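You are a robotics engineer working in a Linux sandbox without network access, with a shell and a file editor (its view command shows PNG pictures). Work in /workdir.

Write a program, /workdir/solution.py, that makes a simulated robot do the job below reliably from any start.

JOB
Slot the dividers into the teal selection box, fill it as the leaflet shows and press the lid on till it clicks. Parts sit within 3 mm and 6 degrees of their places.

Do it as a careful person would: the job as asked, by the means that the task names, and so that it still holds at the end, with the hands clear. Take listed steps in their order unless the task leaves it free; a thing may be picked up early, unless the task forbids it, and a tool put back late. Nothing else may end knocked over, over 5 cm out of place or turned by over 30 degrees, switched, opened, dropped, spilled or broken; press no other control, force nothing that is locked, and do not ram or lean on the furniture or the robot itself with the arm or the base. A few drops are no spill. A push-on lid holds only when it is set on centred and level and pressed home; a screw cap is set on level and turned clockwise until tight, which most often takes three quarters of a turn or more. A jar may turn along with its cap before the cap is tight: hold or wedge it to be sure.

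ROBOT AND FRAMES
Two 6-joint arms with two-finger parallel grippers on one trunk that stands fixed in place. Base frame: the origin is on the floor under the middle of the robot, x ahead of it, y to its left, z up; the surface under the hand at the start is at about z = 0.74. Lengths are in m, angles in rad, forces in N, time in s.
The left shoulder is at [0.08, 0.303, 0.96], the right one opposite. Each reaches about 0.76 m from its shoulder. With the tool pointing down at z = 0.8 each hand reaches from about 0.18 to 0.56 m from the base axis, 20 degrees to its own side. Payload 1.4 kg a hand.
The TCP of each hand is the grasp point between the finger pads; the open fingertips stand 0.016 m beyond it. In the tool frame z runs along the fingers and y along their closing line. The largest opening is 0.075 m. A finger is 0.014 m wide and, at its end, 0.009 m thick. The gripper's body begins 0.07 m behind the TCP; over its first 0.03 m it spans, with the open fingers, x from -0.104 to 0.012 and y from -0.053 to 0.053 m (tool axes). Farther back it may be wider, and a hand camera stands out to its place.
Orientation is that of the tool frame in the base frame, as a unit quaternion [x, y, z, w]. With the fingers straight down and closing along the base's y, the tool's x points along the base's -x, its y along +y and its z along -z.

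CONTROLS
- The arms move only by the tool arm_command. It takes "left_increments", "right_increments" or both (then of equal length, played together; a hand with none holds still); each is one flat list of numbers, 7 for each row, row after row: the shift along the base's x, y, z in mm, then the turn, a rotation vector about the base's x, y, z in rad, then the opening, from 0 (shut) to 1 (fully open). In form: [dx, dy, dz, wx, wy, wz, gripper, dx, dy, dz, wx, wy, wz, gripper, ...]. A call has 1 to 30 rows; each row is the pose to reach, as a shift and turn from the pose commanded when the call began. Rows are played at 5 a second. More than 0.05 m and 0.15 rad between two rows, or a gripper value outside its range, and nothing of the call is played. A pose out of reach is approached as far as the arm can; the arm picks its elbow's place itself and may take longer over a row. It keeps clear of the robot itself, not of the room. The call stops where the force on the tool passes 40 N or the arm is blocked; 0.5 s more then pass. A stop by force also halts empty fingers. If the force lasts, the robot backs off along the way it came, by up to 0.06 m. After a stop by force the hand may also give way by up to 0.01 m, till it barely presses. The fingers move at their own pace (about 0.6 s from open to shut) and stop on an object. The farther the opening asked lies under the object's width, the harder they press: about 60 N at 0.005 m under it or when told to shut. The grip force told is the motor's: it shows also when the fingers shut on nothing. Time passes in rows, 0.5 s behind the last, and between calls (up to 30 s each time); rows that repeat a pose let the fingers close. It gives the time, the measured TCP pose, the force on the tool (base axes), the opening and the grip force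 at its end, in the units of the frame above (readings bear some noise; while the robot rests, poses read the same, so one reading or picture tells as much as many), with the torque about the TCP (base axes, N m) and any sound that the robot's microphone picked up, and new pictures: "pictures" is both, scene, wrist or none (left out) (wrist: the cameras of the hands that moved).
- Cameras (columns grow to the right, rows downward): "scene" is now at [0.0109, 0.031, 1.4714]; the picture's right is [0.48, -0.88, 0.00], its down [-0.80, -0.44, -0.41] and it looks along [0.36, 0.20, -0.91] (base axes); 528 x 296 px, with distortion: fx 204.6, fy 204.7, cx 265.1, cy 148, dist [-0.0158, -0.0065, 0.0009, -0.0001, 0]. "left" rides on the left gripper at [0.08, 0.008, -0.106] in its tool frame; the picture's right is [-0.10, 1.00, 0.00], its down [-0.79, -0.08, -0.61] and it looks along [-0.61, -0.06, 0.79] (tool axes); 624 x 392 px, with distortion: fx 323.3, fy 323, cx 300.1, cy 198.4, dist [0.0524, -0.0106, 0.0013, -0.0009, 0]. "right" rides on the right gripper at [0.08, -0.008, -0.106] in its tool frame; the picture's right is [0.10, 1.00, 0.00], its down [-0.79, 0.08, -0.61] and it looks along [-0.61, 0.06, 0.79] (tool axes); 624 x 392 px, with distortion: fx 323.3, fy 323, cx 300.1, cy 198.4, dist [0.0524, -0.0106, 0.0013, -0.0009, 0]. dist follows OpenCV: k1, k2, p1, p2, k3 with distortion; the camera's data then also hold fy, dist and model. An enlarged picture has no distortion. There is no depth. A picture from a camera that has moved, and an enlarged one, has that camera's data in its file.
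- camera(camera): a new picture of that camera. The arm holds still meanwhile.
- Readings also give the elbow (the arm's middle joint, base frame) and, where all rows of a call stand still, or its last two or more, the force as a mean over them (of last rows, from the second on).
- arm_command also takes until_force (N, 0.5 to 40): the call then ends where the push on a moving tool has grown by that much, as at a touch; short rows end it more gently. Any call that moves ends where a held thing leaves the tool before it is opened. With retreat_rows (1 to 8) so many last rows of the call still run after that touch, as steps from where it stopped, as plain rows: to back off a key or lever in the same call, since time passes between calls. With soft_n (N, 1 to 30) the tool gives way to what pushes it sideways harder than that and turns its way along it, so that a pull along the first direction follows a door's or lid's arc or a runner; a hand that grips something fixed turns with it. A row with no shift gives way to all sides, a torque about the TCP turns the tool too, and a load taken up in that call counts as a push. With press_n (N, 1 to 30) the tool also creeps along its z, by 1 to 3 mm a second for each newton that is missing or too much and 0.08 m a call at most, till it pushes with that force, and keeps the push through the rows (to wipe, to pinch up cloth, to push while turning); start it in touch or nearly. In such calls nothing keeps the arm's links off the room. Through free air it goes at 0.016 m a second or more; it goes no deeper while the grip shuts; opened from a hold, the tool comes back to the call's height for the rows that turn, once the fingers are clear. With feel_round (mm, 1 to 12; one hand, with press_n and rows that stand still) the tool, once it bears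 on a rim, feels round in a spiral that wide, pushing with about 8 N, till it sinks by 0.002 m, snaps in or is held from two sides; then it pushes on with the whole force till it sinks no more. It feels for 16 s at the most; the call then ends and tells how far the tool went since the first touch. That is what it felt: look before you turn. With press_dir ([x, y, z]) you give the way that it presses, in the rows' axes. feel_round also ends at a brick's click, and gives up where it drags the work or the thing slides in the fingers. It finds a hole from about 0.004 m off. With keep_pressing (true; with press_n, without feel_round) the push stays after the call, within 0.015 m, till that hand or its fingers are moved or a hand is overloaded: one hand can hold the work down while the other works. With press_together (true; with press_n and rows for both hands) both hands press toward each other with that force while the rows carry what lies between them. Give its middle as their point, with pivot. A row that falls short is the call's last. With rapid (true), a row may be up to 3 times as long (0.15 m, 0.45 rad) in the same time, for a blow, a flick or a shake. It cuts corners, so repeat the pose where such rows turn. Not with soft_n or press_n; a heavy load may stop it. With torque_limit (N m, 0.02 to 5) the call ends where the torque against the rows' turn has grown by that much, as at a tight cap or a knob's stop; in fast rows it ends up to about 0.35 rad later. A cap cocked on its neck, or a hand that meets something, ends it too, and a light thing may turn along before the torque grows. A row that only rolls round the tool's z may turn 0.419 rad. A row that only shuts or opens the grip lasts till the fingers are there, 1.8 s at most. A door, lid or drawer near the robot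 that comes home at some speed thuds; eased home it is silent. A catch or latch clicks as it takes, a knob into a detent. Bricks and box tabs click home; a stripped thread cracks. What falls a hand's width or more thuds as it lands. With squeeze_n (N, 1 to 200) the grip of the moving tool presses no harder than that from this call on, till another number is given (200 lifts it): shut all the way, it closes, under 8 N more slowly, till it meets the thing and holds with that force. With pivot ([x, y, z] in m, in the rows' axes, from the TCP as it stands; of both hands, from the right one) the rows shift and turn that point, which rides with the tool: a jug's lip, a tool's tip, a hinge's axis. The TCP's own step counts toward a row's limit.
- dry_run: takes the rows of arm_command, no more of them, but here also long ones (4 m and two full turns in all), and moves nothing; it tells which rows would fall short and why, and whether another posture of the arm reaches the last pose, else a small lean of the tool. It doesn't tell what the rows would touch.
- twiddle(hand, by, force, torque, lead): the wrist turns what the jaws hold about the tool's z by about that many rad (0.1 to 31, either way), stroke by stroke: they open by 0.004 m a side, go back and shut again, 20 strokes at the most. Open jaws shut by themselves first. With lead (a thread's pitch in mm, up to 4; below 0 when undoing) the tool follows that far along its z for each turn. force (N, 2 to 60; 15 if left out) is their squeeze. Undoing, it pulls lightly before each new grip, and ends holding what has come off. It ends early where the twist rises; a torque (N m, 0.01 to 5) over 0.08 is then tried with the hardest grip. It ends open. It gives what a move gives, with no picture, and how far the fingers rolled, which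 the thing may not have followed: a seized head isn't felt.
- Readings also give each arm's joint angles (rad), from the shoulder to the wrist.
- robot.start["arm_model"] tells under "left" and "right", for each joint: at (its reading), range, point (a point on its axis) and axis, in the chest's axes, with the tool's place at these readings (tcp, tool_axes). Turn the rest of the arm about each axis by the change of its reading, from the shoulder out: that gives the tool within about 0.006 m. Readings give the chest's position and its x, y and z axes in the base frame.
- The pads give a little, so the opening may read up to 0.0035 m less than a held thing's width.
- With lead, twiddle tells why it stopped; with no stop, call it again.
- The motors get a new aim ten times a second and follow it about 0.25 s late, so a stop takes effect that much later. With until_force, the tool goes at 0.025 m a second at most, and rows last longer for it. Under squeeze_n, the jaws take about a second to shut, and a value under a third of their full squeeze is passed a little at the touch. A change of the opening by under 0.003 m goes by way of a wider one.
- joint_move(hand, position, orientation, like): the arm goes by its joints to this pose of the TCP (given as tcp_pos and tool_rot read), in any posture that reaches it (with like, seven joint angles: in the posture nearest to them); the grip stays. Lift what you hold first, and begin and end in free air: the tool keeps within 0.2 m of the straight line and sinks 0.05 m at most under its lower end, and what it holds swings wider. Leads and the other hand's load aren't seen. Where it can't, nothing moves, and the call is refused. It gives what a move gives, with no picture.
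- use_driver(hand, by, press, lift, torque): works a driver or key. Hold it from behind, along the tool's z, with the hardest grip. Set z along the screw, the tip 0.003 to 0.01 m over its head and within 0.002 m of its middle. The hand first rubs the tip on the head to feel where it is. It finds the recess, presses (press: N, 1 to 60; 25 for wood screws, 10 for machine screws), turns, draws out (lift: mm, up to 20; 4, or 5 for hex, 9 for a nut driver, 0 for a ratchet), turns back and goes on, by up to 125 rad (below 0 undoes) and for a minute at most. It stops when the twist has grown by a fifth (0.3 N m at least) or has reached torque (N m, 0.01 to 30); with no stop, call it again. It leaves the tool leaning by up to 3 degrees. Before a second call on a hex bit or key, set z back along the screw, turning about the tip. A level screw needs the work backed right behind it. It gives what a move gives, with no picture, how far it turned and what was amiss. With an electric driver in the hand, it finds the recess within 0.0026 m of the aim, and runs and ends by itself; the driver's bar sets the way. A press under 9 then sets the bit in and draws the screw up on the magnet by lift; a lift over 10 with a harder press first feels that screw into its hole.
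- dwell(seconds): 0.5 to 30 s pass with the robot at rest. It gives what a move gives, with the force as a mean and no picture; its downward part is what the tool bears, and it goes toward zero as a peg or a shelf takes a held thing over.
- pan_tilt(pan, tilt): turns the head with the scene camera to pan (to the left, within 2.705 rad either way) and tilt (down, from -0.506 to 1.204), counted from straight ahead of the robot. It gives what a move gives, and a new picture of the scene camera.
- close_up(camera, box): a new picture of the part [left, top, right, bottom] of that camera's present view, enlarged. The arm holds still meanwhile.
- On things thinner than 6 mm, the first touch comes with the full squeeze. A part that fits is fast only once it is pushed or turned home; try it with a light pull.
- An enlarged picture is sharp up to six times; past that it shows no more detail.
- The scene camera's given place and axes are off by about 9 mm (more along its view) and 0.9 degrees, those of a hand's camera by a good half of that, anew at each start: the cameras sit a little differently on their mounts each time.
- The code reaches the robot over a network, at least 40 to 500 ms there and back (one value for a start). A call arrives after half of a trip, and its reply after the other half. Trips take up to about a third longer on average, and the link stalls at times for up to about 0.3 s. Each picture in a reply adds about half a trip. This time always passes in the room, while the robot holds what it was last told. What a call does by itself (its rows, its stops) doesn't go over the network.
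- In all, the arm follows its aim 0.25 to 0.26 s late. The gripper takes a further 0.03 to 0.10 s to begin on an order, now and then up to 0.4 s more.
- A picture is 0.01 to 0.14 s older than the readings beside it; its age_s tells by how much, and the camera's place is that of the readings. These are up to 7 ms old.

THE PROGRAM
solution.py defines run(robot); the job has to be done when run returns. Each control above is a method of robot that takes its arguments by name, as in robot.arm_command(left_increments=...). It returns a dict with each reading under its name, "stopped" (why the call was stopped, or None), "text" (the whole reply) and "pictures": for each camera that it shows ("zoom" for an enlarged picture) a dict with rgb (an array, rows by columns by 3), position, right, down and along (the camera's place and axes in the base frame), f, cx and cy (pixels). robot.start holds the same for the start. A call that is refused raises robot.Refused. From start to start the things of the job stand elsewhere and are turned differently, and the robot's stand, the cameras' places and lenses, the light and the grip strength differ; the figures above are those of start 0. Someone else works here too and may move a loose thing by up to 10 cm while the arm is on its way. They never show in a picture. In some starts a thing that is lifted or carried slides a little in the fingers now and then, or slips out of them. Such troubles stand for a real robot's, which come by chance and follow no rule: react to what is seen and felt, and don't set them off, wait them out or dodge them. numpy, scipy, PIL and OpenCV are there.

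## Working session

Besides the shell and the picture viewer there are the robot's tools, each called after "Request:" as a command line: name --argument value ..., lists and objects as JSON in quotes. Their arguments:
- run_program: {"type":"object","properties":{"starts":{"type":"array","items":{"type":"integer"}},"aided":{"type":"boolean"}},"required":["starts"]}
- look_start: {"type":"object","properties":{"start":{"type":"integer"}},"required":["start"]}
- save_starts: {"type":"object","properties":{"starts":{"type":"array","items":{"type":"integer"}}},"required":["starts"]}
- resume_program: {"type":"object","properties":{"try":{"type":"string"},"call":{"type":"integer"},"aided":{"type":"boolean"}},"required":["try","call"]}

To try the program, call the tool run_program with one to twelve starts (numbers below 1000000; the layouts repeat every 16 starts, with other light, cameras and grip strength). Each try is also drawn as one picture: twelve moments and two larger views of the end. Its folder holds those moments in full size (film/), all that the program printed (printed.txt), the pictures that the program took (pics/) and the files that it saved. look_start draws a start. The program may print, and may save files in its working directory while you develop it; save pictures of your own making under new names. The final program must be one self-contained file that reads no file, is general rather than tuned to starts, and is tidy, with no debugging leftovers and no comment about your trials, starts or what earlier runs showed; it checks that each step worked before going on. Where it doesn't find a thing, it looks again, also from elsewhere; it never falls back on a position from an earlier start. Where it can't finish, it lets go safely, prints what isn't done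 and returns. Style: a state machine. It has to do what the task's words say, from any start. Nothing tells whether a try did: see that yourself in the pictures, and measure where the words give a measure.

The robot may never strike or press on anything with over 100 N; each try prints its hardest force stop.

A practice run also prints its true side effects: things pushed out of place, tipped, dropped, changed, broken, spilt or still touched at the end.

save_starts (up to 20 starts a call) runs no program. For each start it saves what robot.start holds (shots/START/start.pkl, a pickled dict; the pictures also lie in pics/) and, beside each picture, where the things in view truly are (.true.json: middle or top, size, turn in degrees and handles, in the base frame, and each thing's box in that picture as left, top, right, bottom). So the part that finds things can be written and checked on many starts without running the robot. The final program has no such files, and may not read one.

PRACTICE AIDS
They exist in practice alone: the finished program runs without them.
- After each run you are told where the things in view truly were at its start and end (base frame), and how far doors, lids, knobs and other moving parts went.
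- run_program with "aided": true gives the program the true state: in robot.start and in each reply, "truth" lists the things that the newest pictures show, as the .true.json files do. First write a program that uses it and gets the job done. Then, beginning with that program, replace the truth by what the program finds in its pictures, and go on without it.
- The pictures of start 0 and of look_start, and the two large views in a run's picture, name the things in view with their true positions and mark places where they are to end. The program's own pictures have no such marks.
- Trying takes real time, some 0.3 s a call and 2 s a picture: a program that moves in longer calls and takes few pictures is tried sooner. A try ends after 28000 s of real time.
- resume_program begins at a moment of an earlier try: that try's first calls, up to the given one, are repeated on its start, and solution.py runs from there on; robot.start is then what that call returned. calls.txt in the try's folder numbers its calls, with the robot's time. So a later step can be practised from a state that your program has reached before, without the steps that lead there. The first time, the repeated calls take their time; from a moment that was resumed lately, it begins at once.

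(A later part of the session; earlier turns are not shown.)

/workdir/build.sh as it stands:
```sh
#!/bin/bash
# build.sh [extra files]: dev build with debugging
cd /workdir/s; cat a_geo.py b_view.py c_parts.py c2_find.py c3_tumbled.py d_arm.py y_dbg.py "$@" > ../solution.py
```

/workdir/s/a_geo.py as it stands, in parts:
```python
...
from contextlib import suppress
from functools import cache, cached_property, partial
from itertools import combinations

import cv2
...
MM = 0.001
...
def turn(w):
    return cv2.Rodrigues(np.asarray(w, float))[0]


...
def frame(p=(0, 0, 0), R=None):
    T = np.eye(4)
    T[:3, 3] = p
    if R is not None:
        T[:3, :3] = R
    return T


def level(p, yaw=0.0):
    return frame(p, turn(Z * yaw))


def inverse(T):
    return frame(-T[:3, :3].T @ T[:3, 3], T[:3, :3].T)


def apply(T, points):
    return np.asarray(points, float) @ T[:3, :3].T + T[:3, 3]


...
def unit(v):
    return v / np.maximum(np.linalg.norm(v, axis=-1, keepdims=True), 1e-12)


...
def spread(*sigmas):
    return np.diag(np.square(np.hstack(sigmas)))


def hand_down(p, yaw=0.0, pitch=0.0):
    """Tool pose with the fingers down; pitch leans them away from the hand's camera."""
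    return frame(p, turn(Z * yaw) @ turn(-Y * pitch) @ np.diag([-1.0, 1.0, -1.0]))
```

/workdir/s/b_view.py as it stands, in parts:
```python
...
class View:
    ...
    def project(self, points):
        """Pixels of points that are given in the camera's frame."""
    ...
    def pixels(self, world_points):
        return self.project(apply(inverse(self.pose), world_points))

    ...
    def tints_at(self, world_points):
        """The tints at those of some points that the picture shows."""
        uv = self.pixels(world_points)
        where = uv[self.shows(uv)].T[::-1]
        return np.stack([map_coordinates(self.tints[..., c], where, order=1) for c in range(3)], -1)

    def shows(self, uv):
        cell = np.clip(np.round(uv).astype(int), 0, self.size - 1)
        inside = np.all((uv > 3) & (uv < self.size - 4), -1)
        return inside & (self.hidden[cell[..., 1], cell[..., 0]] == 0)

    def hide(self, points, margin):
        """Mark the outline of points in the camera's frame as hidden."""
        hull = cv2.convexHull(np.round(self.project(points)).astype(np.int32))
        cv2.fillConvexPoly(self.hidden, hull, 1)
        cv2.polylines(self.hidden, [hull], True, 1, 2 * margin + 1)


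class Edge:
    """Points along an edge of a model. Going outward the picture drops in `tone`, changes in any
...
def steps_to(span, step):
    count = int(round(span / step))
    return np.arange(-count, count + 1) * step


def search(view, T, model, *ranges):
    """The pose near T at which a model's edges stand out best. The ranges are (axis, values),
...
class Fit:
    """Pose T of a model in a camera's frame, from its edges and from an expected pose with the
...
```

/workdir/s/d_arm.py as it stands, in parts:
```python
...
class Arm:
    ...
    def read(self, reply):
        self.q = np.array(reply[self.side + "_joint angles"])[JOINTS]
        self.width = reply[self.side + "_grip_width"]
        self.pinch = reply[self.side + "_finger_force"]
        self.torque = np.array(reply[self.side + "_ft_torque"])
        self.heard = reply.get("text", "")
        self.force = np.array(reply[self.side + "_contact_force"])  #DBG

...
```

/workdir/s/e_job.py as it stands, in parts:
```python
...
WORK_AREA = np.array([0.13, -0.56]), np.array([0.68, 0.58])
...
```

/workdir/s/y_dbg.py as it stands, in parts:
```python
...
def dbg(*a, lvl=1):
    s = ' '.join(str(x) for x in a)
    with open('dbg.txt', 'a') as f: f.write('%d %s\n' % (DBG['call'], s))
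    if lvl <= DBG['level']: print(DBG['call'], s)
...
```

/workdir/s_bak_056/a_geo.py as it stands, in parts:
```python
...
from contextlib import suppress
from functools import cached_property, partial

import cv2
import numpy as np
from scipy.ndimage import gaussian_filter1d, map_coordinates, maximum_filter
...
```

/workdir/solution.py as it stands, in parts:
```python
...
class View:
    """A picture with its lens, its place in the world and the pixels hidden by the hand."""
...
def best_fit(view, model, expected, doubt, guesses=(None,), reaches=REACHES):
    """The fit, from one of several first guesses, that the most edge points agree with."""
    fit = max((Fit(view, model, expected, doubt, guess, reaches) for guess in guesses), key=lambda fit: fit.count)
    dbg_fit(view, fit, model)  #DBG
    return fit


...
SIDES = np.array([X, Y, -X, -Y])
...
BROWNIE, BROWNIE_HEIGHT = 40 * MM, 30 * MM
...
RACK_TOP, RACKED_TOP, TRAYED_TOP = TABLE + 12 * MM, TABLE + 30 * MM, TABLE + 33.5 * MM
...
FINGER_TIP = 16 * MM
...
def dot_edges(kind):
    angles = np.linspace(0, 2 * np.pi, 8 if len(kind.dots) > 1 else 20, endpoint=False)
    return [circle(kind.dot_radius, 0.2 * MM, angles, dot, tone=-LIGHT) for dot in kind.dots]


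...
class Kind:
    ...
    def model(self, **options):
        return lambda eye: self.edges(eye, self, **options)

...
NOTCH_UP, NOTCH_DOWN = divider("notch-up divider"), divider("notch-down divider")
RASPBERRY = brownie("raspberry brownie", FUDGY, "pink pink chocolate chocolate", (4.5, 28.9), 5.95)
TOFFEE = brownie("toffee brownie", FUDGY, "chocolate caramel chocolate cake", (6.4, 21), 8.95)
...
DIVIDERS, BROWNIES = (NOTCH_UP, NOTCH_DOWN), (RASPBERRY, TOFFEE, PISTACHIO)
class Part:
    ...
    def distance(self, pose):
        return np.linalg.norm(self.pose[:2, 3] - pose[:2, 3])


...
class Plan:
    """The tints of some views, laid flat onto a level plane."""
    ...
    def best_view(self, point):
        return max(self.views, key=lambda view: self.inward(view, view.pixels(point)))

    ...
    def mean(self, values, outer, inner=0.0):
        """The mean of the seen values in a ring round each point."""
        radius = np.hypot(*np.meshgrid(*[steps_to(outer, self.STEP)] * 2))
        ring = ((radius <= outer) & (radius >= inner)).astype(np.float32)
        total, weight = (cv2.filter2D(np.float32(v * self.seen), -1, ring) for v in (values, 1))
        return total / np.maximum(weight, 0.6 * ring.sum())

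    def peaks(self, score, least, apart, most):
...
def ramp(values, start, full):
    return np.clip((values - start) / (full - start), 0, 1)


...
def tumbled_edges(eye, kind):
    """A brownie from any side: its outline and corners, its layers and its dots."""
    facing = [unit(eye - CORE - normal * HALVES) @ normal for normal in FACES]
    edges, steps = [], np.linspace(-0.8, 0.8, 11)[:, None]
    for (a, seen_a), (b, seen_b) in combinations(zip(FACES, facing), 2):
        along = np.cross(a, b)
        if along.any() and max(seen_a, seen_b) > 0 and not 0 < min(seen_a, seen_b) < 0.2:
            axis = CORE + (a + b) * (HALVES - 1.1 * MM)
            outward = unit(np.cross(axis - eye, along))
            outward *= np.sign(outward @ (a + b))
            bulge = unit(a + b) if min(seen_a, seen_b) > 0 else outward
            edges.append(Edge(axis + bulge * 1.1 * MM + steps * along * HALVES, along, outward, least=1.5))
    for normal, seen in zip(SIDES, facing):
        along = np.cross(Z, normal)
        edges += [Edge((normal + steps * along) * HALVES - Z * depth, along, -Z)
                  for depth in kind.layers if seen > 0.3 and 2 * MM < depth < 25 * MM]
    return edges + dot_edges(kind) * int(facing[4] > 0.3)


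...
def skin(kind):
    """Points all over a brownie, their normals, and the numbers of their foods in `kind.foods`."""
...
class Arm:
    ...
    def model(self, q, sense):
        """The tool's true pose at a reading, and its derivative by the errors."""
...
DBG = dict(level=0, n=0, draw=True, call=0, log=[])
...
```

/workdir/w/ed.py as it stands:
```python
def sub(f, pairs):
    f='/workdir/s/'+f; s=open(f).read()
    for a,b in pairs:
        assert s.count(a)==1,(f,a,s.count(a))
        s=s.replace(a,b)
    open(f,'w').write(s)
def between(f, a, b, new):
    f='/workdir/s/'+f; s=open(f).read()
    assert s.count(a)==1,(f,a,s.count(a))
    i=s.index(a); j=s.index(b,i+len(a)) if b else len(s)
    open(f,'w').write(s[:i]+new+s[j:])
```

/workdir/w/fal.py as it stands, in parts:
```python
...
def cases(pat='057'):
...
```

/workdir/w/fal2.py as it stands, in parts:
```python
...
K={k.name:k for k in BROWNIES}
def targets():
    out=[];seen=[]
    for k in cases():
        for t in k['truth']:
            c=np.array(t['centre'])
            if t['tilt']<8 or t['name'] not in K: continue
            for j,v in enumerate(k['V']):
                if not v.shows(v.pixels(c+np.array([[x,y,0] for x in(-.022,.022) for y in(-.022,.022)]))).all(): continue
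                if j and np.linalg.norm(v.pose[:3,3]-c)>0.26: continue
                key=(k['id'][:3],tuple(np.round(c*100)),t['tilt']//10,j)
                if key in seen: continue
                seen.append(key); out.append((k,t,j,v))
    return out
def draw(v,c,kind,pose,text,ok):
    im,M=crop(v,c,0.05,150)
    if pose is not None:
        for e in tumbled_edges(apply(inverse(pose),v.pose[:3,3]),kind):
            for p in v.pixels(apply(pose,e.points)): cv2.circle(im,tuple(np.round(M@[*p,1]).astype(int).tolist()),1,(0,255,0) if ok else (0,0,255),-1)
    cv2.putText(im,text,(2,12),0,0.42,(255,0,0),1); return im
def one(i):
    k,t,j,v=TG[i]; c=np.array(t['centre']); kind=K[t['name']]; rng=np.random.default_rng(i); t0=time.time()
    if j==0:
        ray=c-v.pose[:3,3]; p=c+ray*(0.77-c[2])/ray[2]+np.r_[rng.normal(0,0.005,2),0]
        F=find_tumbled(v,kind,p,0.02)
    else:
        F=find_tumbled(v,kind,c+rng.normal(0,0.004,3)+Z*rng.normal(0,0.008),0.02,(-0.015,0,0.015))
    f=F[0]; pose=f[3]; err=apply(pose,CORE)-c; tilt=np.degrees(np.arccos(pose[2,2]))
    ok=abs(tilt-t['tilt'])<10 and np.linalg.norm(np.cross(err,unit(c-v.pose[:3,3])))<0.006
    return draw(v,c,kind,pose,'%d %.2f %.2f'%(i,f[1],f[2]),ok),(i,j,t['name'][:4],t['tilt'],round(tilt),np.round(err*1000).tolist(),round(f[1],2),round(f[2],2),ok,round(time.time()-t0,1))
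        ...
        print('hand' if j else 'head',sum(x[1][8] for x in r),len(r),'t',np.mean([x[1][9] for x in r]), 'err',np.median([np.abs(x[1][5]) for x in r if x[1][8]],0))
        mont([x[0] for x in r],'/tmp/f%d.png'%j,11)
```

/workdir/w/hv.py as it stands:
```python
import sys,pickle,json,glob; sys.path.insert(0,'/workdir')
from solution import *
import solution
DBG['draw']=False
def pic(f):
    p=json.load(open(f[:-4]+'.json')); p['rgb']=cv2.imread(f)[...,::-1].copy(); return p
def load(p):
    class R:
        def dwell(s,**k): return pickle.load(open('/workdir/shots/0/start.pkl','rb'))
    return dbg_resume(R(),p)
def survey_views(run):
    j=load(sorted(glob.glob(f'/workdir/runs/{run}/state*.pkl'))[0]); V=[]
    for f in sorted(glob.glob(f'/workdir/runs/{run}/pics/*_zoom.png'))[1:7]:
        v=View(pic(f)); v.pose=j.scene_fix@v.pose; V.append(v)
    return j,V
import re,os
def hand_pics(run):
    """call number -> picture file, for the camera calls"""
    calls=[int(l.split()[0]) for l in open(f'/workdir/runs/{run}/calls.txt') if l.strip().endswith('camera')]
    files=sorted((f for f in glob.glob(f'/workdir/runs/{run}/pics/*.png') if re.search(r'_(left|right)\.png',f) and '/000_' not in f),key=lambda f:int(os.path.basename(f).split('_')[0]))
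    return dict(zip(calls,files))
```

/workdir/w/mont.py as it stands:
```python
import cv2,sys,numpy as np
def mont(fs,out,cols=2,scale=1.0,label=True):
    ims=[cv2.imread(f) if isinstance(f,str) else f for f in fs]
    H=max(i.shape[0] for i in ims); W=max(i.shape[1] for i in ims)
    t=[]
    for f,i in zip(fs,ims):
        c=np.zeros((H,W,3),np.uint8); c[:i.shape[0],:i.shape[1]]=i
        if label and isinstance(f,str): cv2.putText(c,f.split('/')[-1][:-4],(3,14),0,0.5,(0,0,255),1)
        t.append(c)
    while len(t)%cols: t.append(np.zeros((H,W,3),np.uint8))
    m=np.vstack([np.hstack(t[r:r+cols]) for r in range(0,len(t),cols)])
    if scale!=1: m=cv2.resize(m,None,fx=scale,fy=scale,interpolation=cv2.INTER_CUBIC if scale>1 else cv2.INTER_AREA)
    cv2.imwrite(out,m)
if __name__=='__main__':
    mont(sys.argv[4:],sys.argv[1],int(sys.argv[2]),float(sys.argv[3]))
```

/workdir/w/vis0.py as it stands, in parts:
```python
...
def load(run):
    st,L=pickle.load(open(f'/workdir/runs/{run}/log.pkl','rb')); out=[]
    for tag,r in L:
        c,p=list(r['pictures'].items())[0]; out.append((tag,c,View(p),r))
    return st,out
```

View /tmp/f1.png

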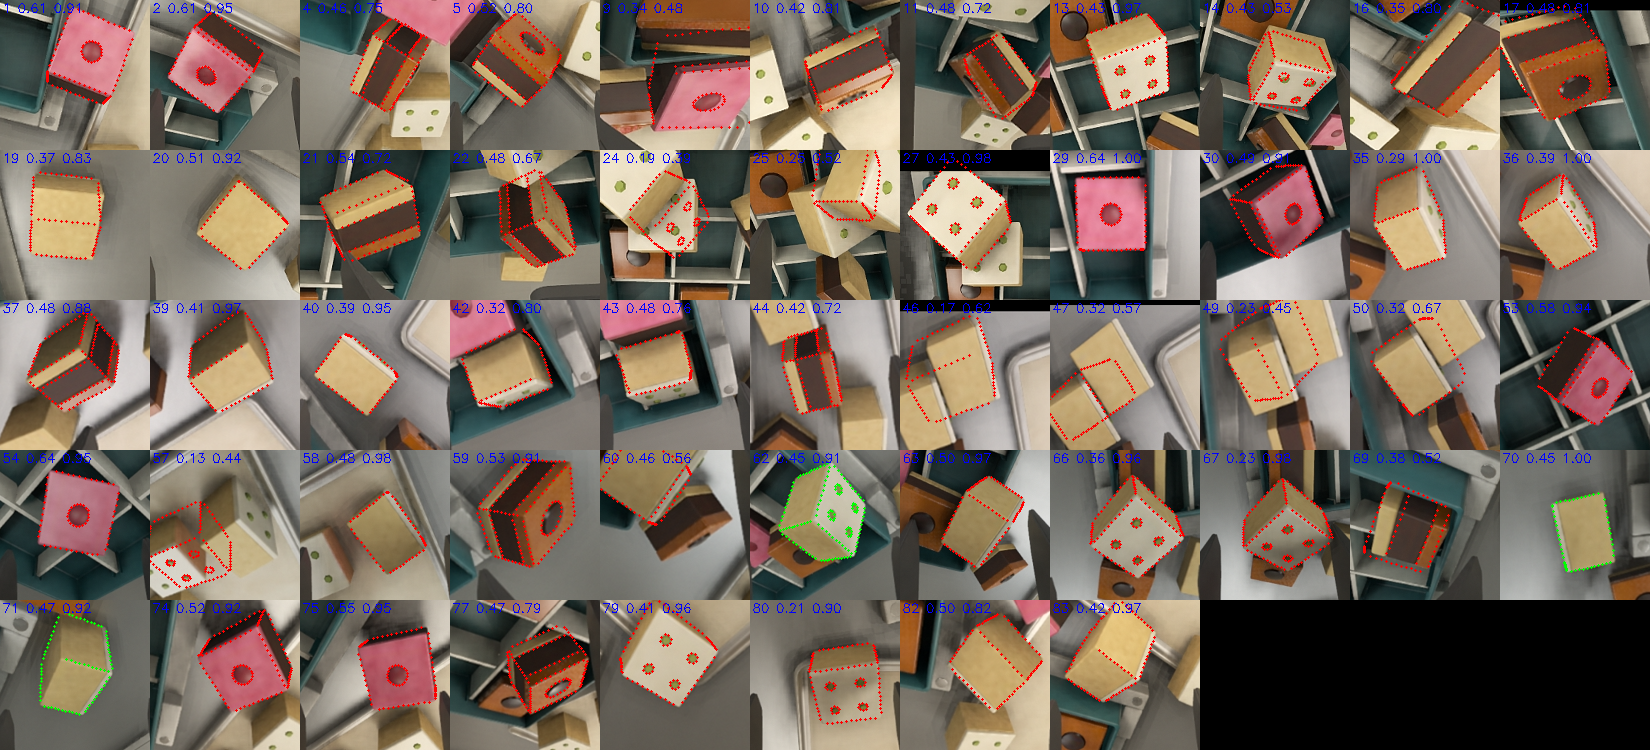

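```bash
cd /workdir && python3 - <<'E'
s=open('w/fal2.py').read()
s=s.replace("""    for k in cases():
        for t in k['truth']:
            c=np.array(t['centre'])
""","""    OFF={}
    for k in cases():
        if k['id'][:3] not in OFF:
            C=np.array([t['centre'] for t in k['truth']]); D=[P[:3,3]-C[np.argmin(np.linalg.norm(C-P[:3,3],axis=1))] for n,P in k['loose'] if n in K]
            OFF[k['id'][:3]]=np.median(D,0)*[1,1,0]
        for t in k['truth']:
            t['c']=c=np.array(t['centre'])+OFF[k['id'][:3]]
""").replace("k,t,j,v=TG[i]; c=np.array(t['centre'])","k,t,j,v=TG[i]; c=t['c']").replace("<0.006","<0.008")
s=s.replace("        mont([x[0]","        print([x[1][0:5] for x in r if not x[1][8]])\n        mont([x[0]")
open('w/fal2.py','w').write(s)
E
OMP_NUM_THREADS=1 timeout 560 python3 w/fal2.py; rm -f dbg.txt
```

```text
83
head 26 31 t 1.5483870967741933 err [3.5 1.  5.5]
[(31, 0, 'pist', 90, 79), (44, 0, 'pist', 90, 90), (47, 0, 'pist', 94, 115), (55, 0, 'pist', 90, 118), (72, 0, 'pist', 90, 59)]
hand 40 52 t 3.761538461538461 err [1. 1. 1.]
[(11, 2, 'toff', 56, 52), (23, 1, 'pist', 30, 38), (24, 2, 'pist', 30, 48), (40, 2, 'pist', 41, 64), (45, 1, 'pist', 90, 95), (46, 2, 'pist', 90, 94), (48, 1, 'pist', 94, 134), (49, 2, 'pist', 94, 127), (56, 1, 'pist', 90, 61), (59, 2, 'toff', 42, 78), (64, 2, 'toff', 90, 87), (69, 1, 'toff', 90, 105)]
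```

View /tmp/f0.png

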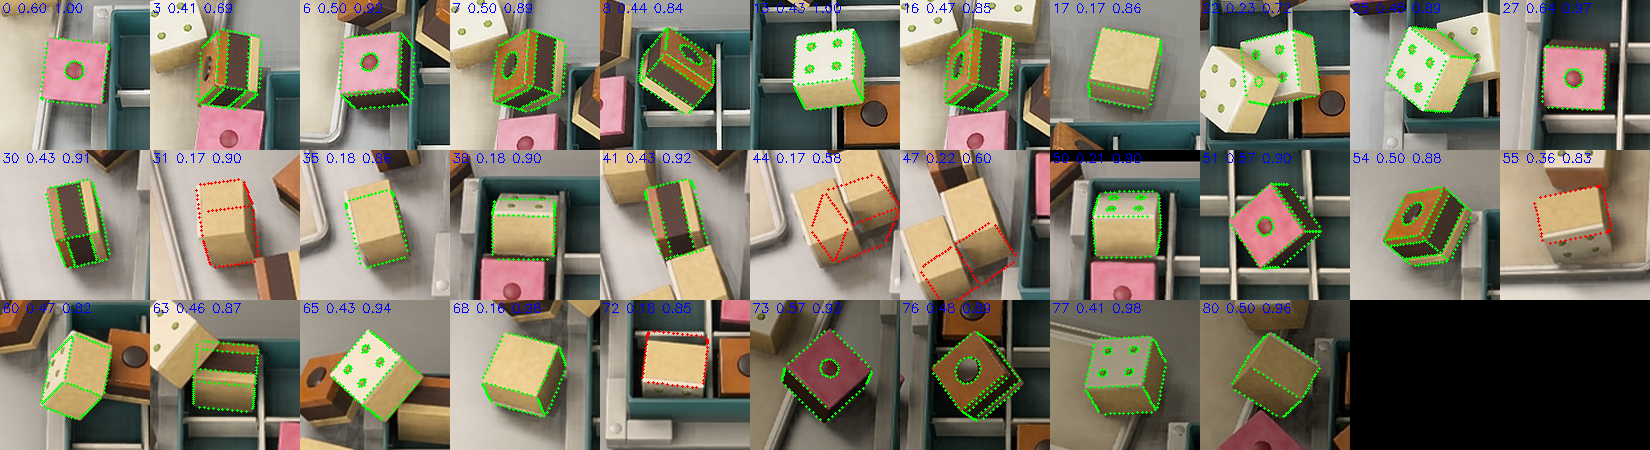

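```bash
cd /workdir && cat > w/shares.py <<'E'
import glob,re,collections
import numpy as np
S=collections.defaultdict(list)
for d in sorted(glob.glob('runs/04[6-9]_start*')+glob.glob('runs/05[56]_start*')):
    cam=None
    for l in open(d+'/dbg.txt'):
        if ' head box ' in l: cam='head'
        elif re.search(r' box (left|right) ',l): cam='hand'
        elif ' placed ' in l:
            k=l.split()[2]
            if k in('raspber','toffee','pistach'): S[cam,k].append((float(l.split('share')[1]),d[5:].replace('_start',':')+'@'+l.split()[0]))
for k,v in S.items():
    v=[x for x in sorted(v) if not ('270' in x[1] and x[0]<0.6)]; print(k,len(v),np.percentile([x[0] for x in v],[2,10,50]),v[:6])
E
python3 w/shares.py; python3 - <<'E'
import sys; sys.path.insert(0,'/workdir/w')
from fal import *
np.set_printoptions(precision=2)
for k in cases():
    for t in k['new'][:1]:
        if t['tilt']>85 and 'pist' in t['name']:
            for v in k['V'][:2]:
                p=np.array(t['centre'])+Z*0.015
                a=v.tints_at(p+np.array([[x,y,0] for x in(-.004,0,.004) for y in(-.004,0,.004)]))
                if len(a): print(k['id'],np.median(a,0),end=' | ')
E
```

```text
200@448 [0.07 0.25 5.3 ] | 200@448 [0.09 0.28 5.23] | 202@371 [0.08 0.22 5.29] | 202@371 [0.08 0.27 5.24] | 202@396 [0.09 0.24 5.28] | 202@396 [0.09 0.27 5.22] | 202@441 [0.09 0.23 5.29] | 202@441 [0.09 0.27 5.17] | 203@355 [0.11 0.3  5.19] | 203@355 [0.08 0.22 5.17] | 203@425 [0.11 0.32 4.99] | 241@396 [0.09 0.22 4.62] | 241@396 [0.04 0.09 5.1 ] | Traceback (most recent call last):
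  File "/workdir/w/shares.py", line 6, in <module>
    for l in open(d+'/dbg.txt'):
             ~~~~^^^^^^^^^^^^^^
FileNotFoundError: [Errno 2] No such file or directory: 'runs/046_start224/dbg.txt'
```

```bash
cd /workdir && sed -i "s#^    cam=None#    cam=None\n    if not glob.glob(d+'/dbg.txt'): continue#" w/shares.py; python3 w/shares.py
```

```text
('hand', 'raspber') 47 [0.8192 0.826  0.97  ] [(0.81, '056:264@469'), (0.82, '049:241@228'), (0.82, '055:251@220'), (0.82, '055:253@216'), (0.82, '056:264@457'), (0.83, '049:245@191')]
('hand', 'toffee') 215 [0.7128 0.81   0.96  ] [(0.64, '056:269@325'), (0.67, '055:250@329'), (0.69, '055:252@369'), (0.69, '056:265@359'), (0.71, '056:262@264'), (0.72, '049:238@485')]
('hand', 'pistach') 150 [0.8174 0.879  1.    ] [(0.64, '049:237@385'), (0.65, '055:252@401'), (0.69, '049:237@498'), (0.82, '056:265@411'), (0.82, '056:269@400'), (0.83, '049:247@451')]
('head', 'raspber') 33 [0.5748 0.65   0.83  ] [(0.53, '056:267@419'), (0.6, '056:262@512'), (0.61, '049:246@476'), (0.64, '056:271@476'), (0.69, '056:270@572'), (0.73, '056:260@400')]
('head', 'toffee') 132 [0.47 0.58 0.85] [(0.43, '049:237@448'), (0.46, '056:263@449'), (0.47, '056:260@461'), (0.47, '056:269@465'), (0.49, '049:246@482'), (0.51, '055:250@458')]
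('head', 'pistach') 131 [0.996 1.    1.   ] [(0.82, '055:252@505'), (0.86, '049:246@507'), (0.99, '049:237@495'), (1.0, '049:236@516'), (1.0, '049:236@516'), (1.0, '049:236@516')]
```

```bash
cd /workdir && cat > s/c3_tumbled.py <<'E'
# ---------------------------------------------------------------- finding a brownie that has fallen

FACES = np.r_[SIDES, [Z, -Z]]
HALVES, CORE = np.array([BROWNIE, BROWNIE, BROWNIE_HEIGHT]) / 2, -Z * BROWNIE_HEIGHT / 2
ANY_WAY_UP = [turn(Z * heading) @ turn(Y * tilt) @ turn(Z * (spin - heading))
              for tilt in np.linspace(0, np.pi, 11)
              for heading in np.linspace(0, 2 * np.pi, max(1, round(20 * np.sin(tilt))), endpoint=False)
              for spin in np.arange(5) * np.pi / 10]


def tumbled_edges(eye, kind):
    """A brownie from any side: its outline and corners, its layers and its dots."""
    facing = [unit(eye - CORE - normal * HALVES) @ normal for normal in FACES]
    edges, steps = [], np.linspace(-0.8, 0.8, 11)[:, None]
    for (a, seen_a), (b, seen_b) in combinations(zip(FACES, facing), 2):
        along = np.cross(a, b)
        if along.any() and max(seen_a, seen_b) > 0 and not 0 < min(seen_a, seen_b) < 0.2:
            axis = CORE + (a + b) * (HALVES - 1.1 * MM)
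            outward = unit(np.cross(axis - eye, along))
            outward *= np.sign(outward @ (a + b))
            bulge = unit(a + b) if min(seen_a, seen_b) > 0 else outward
            edges.append(Edge(axis + bulge * 1.1 * MM + steps * along * HALVES, along, outward, least=1.5))
    for normal, seen in zip(SIDES, facing):
        along = np.cross(Z, normal)
        edges += [Edge((normal + steps * along) * HALVES - Z * depth, along, -Z)
                  for depth in kind.layers if seen > 0.3 and 2 * MM < depth < 25 * MM]
    return edges + dot_edges(kind) * int(facing[4] > 0.3)


class Tumbled(Kind):
    """The kind of a brownie that may lie any way up."""

    def __init__(self, upright):
        self.__dict__.update(upright.__dict__, upright=upright, edges=tumbled_edges, wide=51 * MM, parted=55 * MM,
                             hover=40 * MM, play=spread([3 * MM] * 3, [0.04] * 3))
        grid = np.stack(np.meshgrid(*[steps_to(half, 1.25 * MM) for half in HALVES]), -1).reshape(-1, 3)
        faces = [grid[grid @ normal > HALVES @ np.abs(normal) - MM / 2] + CORE for normal in FACES]
        self.skin, self.normals = np.concatenate(faces), np.repeat(FACES, [len(face) for face in faces], 0)
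        dotted = np.linalg.norm(self.skin[:, None, :2] - self.dots, axis=2).min(1) < self.dot_radius
        self.food_at = np.where(dotted & (self.normals[:, 2] > 0), 0, np.searchsorted(self.layers, -self.skin[:, 2]) + 1)

    def hand_on(self, pitch, depth=0.0):
        """The tool's pose, in the brownie's frame, with the fingertips `depth` beyond its core."""
        return frame(CORE) @ hand_down(0, 0, pitch) @ frame([2 * MM, 0, depth - FINGER_TIP])

    def painted(self, view, T):
        """The pixels of the visible skin at the pose T in the camera's frame, their foods and their areas."""
        points = apply(T, self.skin)
        areas = -np.sum(self.normals @ T[:3, :3].T * unit(points), 1) / np.sum(points ** 2, 1)
        return view.project(points[areas > 0]), self.food_at[areas > 0], areas[areas > 0]

    def colours(self, red, yellow, light):
        """How well some tints suit each of this brownie's foods."""
        brown = ramp(red, 0.07, 0.13) * ramp(yellow, -0.03, 0.04) * ramp(yellow - red, 0.1, 0.02)
        foods = {"cake": ramp(yellow, 0.15, 0.23) * ramp(red, 0.33, 0.26) * ramp(red, 0.02, 0.06),
                 "chocolate": brown * ramp(light, 4.75, 4.45),
                 "caramel": np.maximum(brown * ramp(light, 4.45, 4.75), ramp(red, 0.26, 0.33) * ramp(yellow, 0.2, 0.3)),
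                 "pink": ramp(red, 0.1, 0.22) * ramp(yellow - 0.15 * red, 0.04, -0.06),
                 "white": ramp(np.hypot(red, yellow - 0.03), 0.11, 0.06) * ramp(light - np.median(light), -0.5, 0.4) * 0.7,
                 "nut": ramp(yellow - 3 * red, 0.12, 0.3) * ramp(yellow, 0.1, 0.25) * 3}
        return np.stack([foods[food] for food in self.foods], -1).astype(np.float32)


TUMBLED = {kind: Tumbled(kind) for kind in BROWNIES}


def food_votes(view, kind, known):
    """Each pixel's vote for or against each food of a kind; the pixels of known parts speak for none."""
    votes = kind.colours(*np.moveaxis(view.tints, 2, 0)) - 0.35
    taken = np.zeros_like(view.hidden)
    for part in known:
        cv2.fillConvexPoly(taken, view.outline(apply(inverse(view.pose) @ part.pose, part.kind.corners)), 1)
    votes[taken > 0] = np.minimum(votes[taken > 0], 0)
    return votes * (view.hidden == 0)[..., None]


def tumbled_guesses(view, votes, kind, point, depths):
    """The poses in the camera's frame, near the line of sight to a point, that get the most votes."""
    middle, cell, half, reach = apply(inverse(view.pose), point), 2.5 * MM, 18, 10
    origin, step = view.project(middle), cell * view.focal[0] / middle[2]
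    small = cv2.warpAffine(cv2.GaussianBlur(votes, (0, 0), step / 2), np.c_[np.eye(2) * step, origin - step * (half + reach)],
                           (2 * (half + reach) + 1,) * 2, flags=cv2.INTER_LINEAR | cv2.WARP_INVERSE_MAP)
    bins = [np.arange(-half - 0.5, half + 1)] * 2 + [np.arange(len(kind.foods) + 1)]

    def matched(T):
        uv, foods, areas = kind.painted(view, T)
        template = np.histogramdd(np.c_[(uv - origin)[:, ::-1] / step, foods], bins, weights=areas)[0]
        _, score, _, at = cv2.minMaxLoc(cv2.matchTemplate(small, np.float32(template), cv2.TM_CCORR))
        return score, frame(R=turn(np.cross(unit(middle), unit(middle + np.r_[np.array(at) - reach, 0] * cell)))) @ T

    guesses = [max((matched(frame(middle + unit(middle) * depth, R) @ frame(-CORE)) for depth in depths), key=itemgetter(0))
               for R in ANY_WAY_UP]
    return [T for _, T in sorted(guesses, key=itemgetter(0), reverse=True)[:NGUESS]]

NGUESS = 24


def find_tumbled(views, kind, point, known, depths=(0.0,)):
    """The brownie near a point that some views agree on best, and the merit of that fit; or (None, 0)."""
    votes = {view: food_votes(view, kind, known) for view in views}
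    best = (None, 0.0)
    for first in views:
        for guess in tumbled_guesses(first, votes[first], kind, point, depths):
            pose, doubt, merits = first.pose @ guess, spread([8 * MM] * 3, [0.15] * 3), []
            for view in sorted(views, key=lambda view: view is not first):
                reach = view.focal[0] * MM / np.linalg.norm(view.pose[:3, 3] - point)
                fit = Fit(view, kind.model(), inverse(view.pose) @ pose, doubt, None, (5 * reach, 3 * reach, 2.5, 2))
                uv, foods, areas = kind.painted(view, fit.T)
                colour = map_coordinates(votes[view], [uv[:, 1], uv[:, 0], foods], order=0) @ areas / areas.sum()
                pose, doubt = view.pose @ fit.T, kind.play
                merits.append(MERIT(fit, colour))
            if np.mean(merits) > best[1]:
                best = (Part(kind, pose), np.mean(merits))
                DBG['tum'] = merits  #DBG
    return best

MERIT = lambda fit, colour: max(colour, 0) * fit.share * np.sqrt(fit.count) * (fit.surprise < 6)
E
python3 - <<'E'
import sys; sys.path.insert(0,'/workdir/w')
from ed import *
sub('a_geo.py',[("from functools import cache, cached_property, partial\nfrom itertools import combinations\n","from functools import cached_property, partial\nfrom itertools import combinations\nfrom operator import itemgetter\n")])
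sub('b_view.py',[('''    def hide(self, points, margin):
        """Mark the outline of points in the camera's frame as hidden."""
        hull = cv2.convexHull(np.round(self.project(points)).astype(np.int32))
''','''    def outline(self, points):
        return cv2.convexHull(np.round(self.project(points)).astype(np.int32))

    def hide(self, points, margin):
        """Mark the outline of points in the camera's frame as hidden."""
        hull = self.outline(points)
''')])
E
./build.sh e_job.py
cat > w/fal3.py <<'E'
import sys; sys.path.insert(0,'/workdir/w')
from fal2 import *
import solution
def targets2():
    out=[];seen=[]; targets.__globals__['cases']=lambda c=cases(): c
    targets()
    for k in targets.__globals__['cases']():
        for t in k['truth']:
            c=t['c']
            if t['tilt']<8 or t['name'] not in K: continue
            ok=[v.shows(v.pixels(c+np.array([[x,y,0] for x in(-.02,.02) for y in(-.02,.02)]))).all() for v in k['V']]
            known=[Part(K[u['name']],level(u['c']+Z*0.015,np.radians(u['yaw']))) for u in k['truth'] if u is not t and u['name'] in K]
            for j,V in ((0,k['V'][:1]),(1,k['V'][1:])):
                if not (ok[0] if j==0 else all(ok[1:]) and len(V)==2): continue
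                key=(k['id'][:3],tuple(np.round(c*100)),t['tilt']//10,j)
                if key in seen: continue
                seen.append(key); out.append((k,t,j,V,known))
    return out
def one(i):
    k,t,j,V,known=TG[i]; c=t['c']; kind=TUMBLED[K[t['name']]]; rng=np.random.default_rng(i); t0=time.time(); v=V[0]
    if j==0:
        ray=c-v.pose[:3,3]; p=c+ray*(0.77-c[2])/ray[2]+np.r_[rng.normal(0,0.005,2),0]
        part,m=find_tumbled(V,kind,p,known)
    else:
        part,m=find_tumbled(V,kind,c+rng.normal(0,0.004,3)+Z*rng.normal(0,0.008),known,(-0.02,0,0.02))
    pose=part.pose if part else np.eye(4); err=apply(pose,CORE)-c; tilt=np.degrees(np.arccos(pose[2,2]))
    ok=abs(tilt-t['tilt'])<8 and np.linalg.norm(np.cross(err,unit(c-v.pose[:3,3])))<0.008
    return draw(V[-1],c,kind,pose,'%d %.1f'%(i,m),ok),(i,j,t['name'][:4],t['tilt'],round(tilt),np.round(err*1000).tolist(),round(m,1),0,ok,round(time.time()-t0,1))
if __name__=='__main__':
    from multiprocessing import Pool
    TG=targets2(); print(len(TG))
    R=Pool(2).map(one,range(len(TG)))
    for j in (0,1):
        r=[x for x in R if (x[1][1]>0)==j]
        print('hand' if j else 'head',sum(x[1][8] for x in r),len(r),'t',np.mean([x[1][9] for x in r]), 'err',np.median([np.abs(x[1][5]) for x in r if x[1][8]],0))
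        print([x[1][0:5] for x in r if not x[1][8]])
    mont([x[0] for x in sorted(R,key=lambda x:x[1][1])],'/tmp/f0.png',11)
E
OMP_NUM_THREADS=1 timeout 560 python3 w/fal3.py; rm -f dbg.txt
```

```text
54
head 29 31 t 2.0387096774193547 err [2. 1. 3.]
[(16, 0, 'rasp', 39, 29), (35, 0, 'pist', 90, 64)]
hand 22 23 t 10.391304347826086 err [1. 1. 1.]
[(14, 1, 'pist', 30, 69)]
```

View /tmp/f0.png

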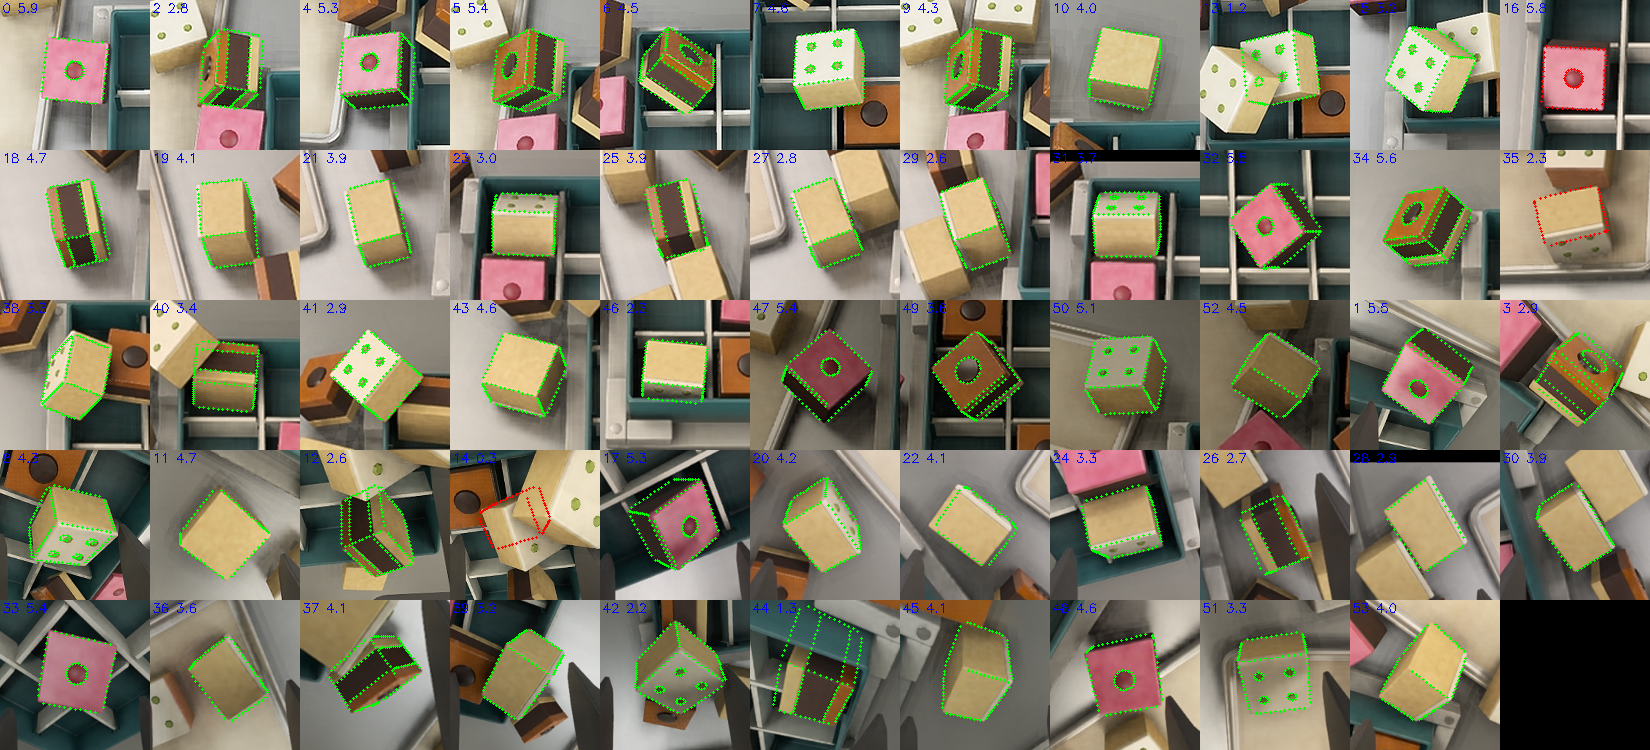

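```bash
cd /workdir && python3 - <<'E'
import sys; sys.path.insert(0,'/workdir/w')
from ed import *
sub('c3_tumbled.py',[("[:NGUESS]]\n\nNGUESS = 24\n","[:24]]\n"),
("merits.append(MERIT(fit, colour))","merits.append(max(colour, 0) * fit.share * np.sqrt(fit.count) * (fit.surprise < 6))"),
("                DBG['tum'] = merits  #DBG\n",""),
("""    return best

MERIT = lambda fit, colour: max(colour, 0) * fit.share * np.sqrt(fit.count) * (fit.surprise < 6)
""",'''    if best[0]: dbg("tumbled", kind.name[:7], len(views), apply(best[0].pose, CORE) * 1000, "tilt %.0f merit %.1f" % (np.degrees(np.arccos(best[0].pose[2, 2])), best[1])); best_fit(views[-1], kind.model(), inverse(views[-1].pose) @ best[0].pose, kind.play, reaches=(3, 2))  #DBG
    return best


def spot_tumbled(plan, kind, known):
    """Brownies of a kind that lie anywhere and any way up, the likeliest first."""
    suits = np.minimum(kind.colours(plan.red, plan.yellow, plan.light).max(2), 1)
    for part in known:
        suits[np.abs(apply(inverse(part.pose), plan.points)[..., :2]).max(2) < BROWNIE / 2 + 6 * MM] = 0
    score = plan.mean(suits, 20 * MM) - 0.7 * plan.mean(suits, 55 * MM, 40 * MM)
    found = [find_tumbled([plan.best_view(point)], kind, point, known) for point in plan.peaks(score, 0.2, 30 * MM, 8)]
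    return [part for part, merit in sorted(found, key=itemgetter(1), reverse=True) if merit > 1.5]
''')])
E
./build.sh e_job.py
cat > w/fal4.py <<'E'
import sys; sys.path.insert(0,'/workdir/w')
from fal2 import *
import solution
def one(run):
    j=load(sorted(glob.glob(f'/workdir/runs/{run}/state*.pkl'))[0]); V=[]
    for f in sorted(glob.glob(f'/workdir/runs/{run}/pics/*_zoom.png'))[1:9]:
        v=View(pic(f)); v.pose=j.scene_fix@v.pose; V.append(v)
    plan=Plan(V,TRAYED_TOP-5*MM,*WORK_AREA); known=[p for p in j.loose if p.kind in BROWNIES]; out=[]
    log=[]; ft=solution.find_tumbled
    def spy(*a,**k):
        r=ft(*a,**k); log.append((r,a[0][0])); return r
    solution.find_tumbled=spy
    for kind in BROWNIES:
        gone=[p for p in known if p.kind is kind][-1]; log.clear()
        spot_tumbled(plan,TUMBLED[kind],[p for p in known if p is not gone])
        true=[m for (p,m),v in log if p and p.distance(gone.pose)<0.012]
        false=sorted([(m,p,v) for (p,m),v in log if p and p.distance(gone.pose)>=0.012],key=lambda x:-x[0])
        out.append((run,kind.name[:4],len(log),max(true,default=0),false[0][0] if false else 0, draw(false[0][2],apply(false[0][1].pose,CORE),kind,false[0][1].pose,'%s %.1f'%(kind.name[:4],false[0][0]),0) if false else None))
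    solution.find_tumbled=ft
    return out
if __name__=='__main__':
    from multiprocessing import Pool
    runs=[os.path.basename(d) for d in sorted(glob.glob('/workdir/runs/05[56]_*'))][:16]
    R=sum(Pool(2).map(one,runs),[])
    for k in ('rasp','toff','pist'):
        print(k,'leads',np.mean([r[2] for r in R if r[1]==k]),'true',np.sort([r[3] for r in R if r[1]==k]),'false',np.sort([r[4] for r in R if r[1]==k]))
    mont([r[5] for r in sorted(R,key=lambda r:-r[4])[:20]],'/tmp/f0.png',10)
E
OMP_NUM_THREADS=1 timeout 570 python3 w/fal4.py; rm -f dbg.txt
```

```text
rasp leads 3.4375 true [4.6 4.9 5.1 5.2 5.3 5.3 5.4 5.5 5.5 5.6 5.6 5.7 5.8 5.8 6.  6.3] false [0.  0.  0.  0.  0.1 0.1 0.2 0.2 0.2 0.2 0.3 0.3 0.3 0.3 0.4 0.4]
toff leads 8.0 true [0.  2.3 3.6 4.2 4.7 4.8 4.9 4.9 5.1 5.2 5.3 5.3 5.4 5.7 5.9 5.9] false [1.7 1.7 1.8 1.8 1.9 1.9 1.9 1.9 2.  2.  2.2 2.3 2.3 2.3 2.4 2.7]
pist leads 8.0 true [3.4 3.6 3.7 4.  4.  4.1 4.1 4.2 4.2 4.3 4.3 4.3 4.4 4.5 4.6 4.8] false [1.9 2.  2.1 2.1 2.2 2.3 2.3 2.4 2.4 2.5 2.5 2.5 2.6 2.6 2.7 2.9]
```

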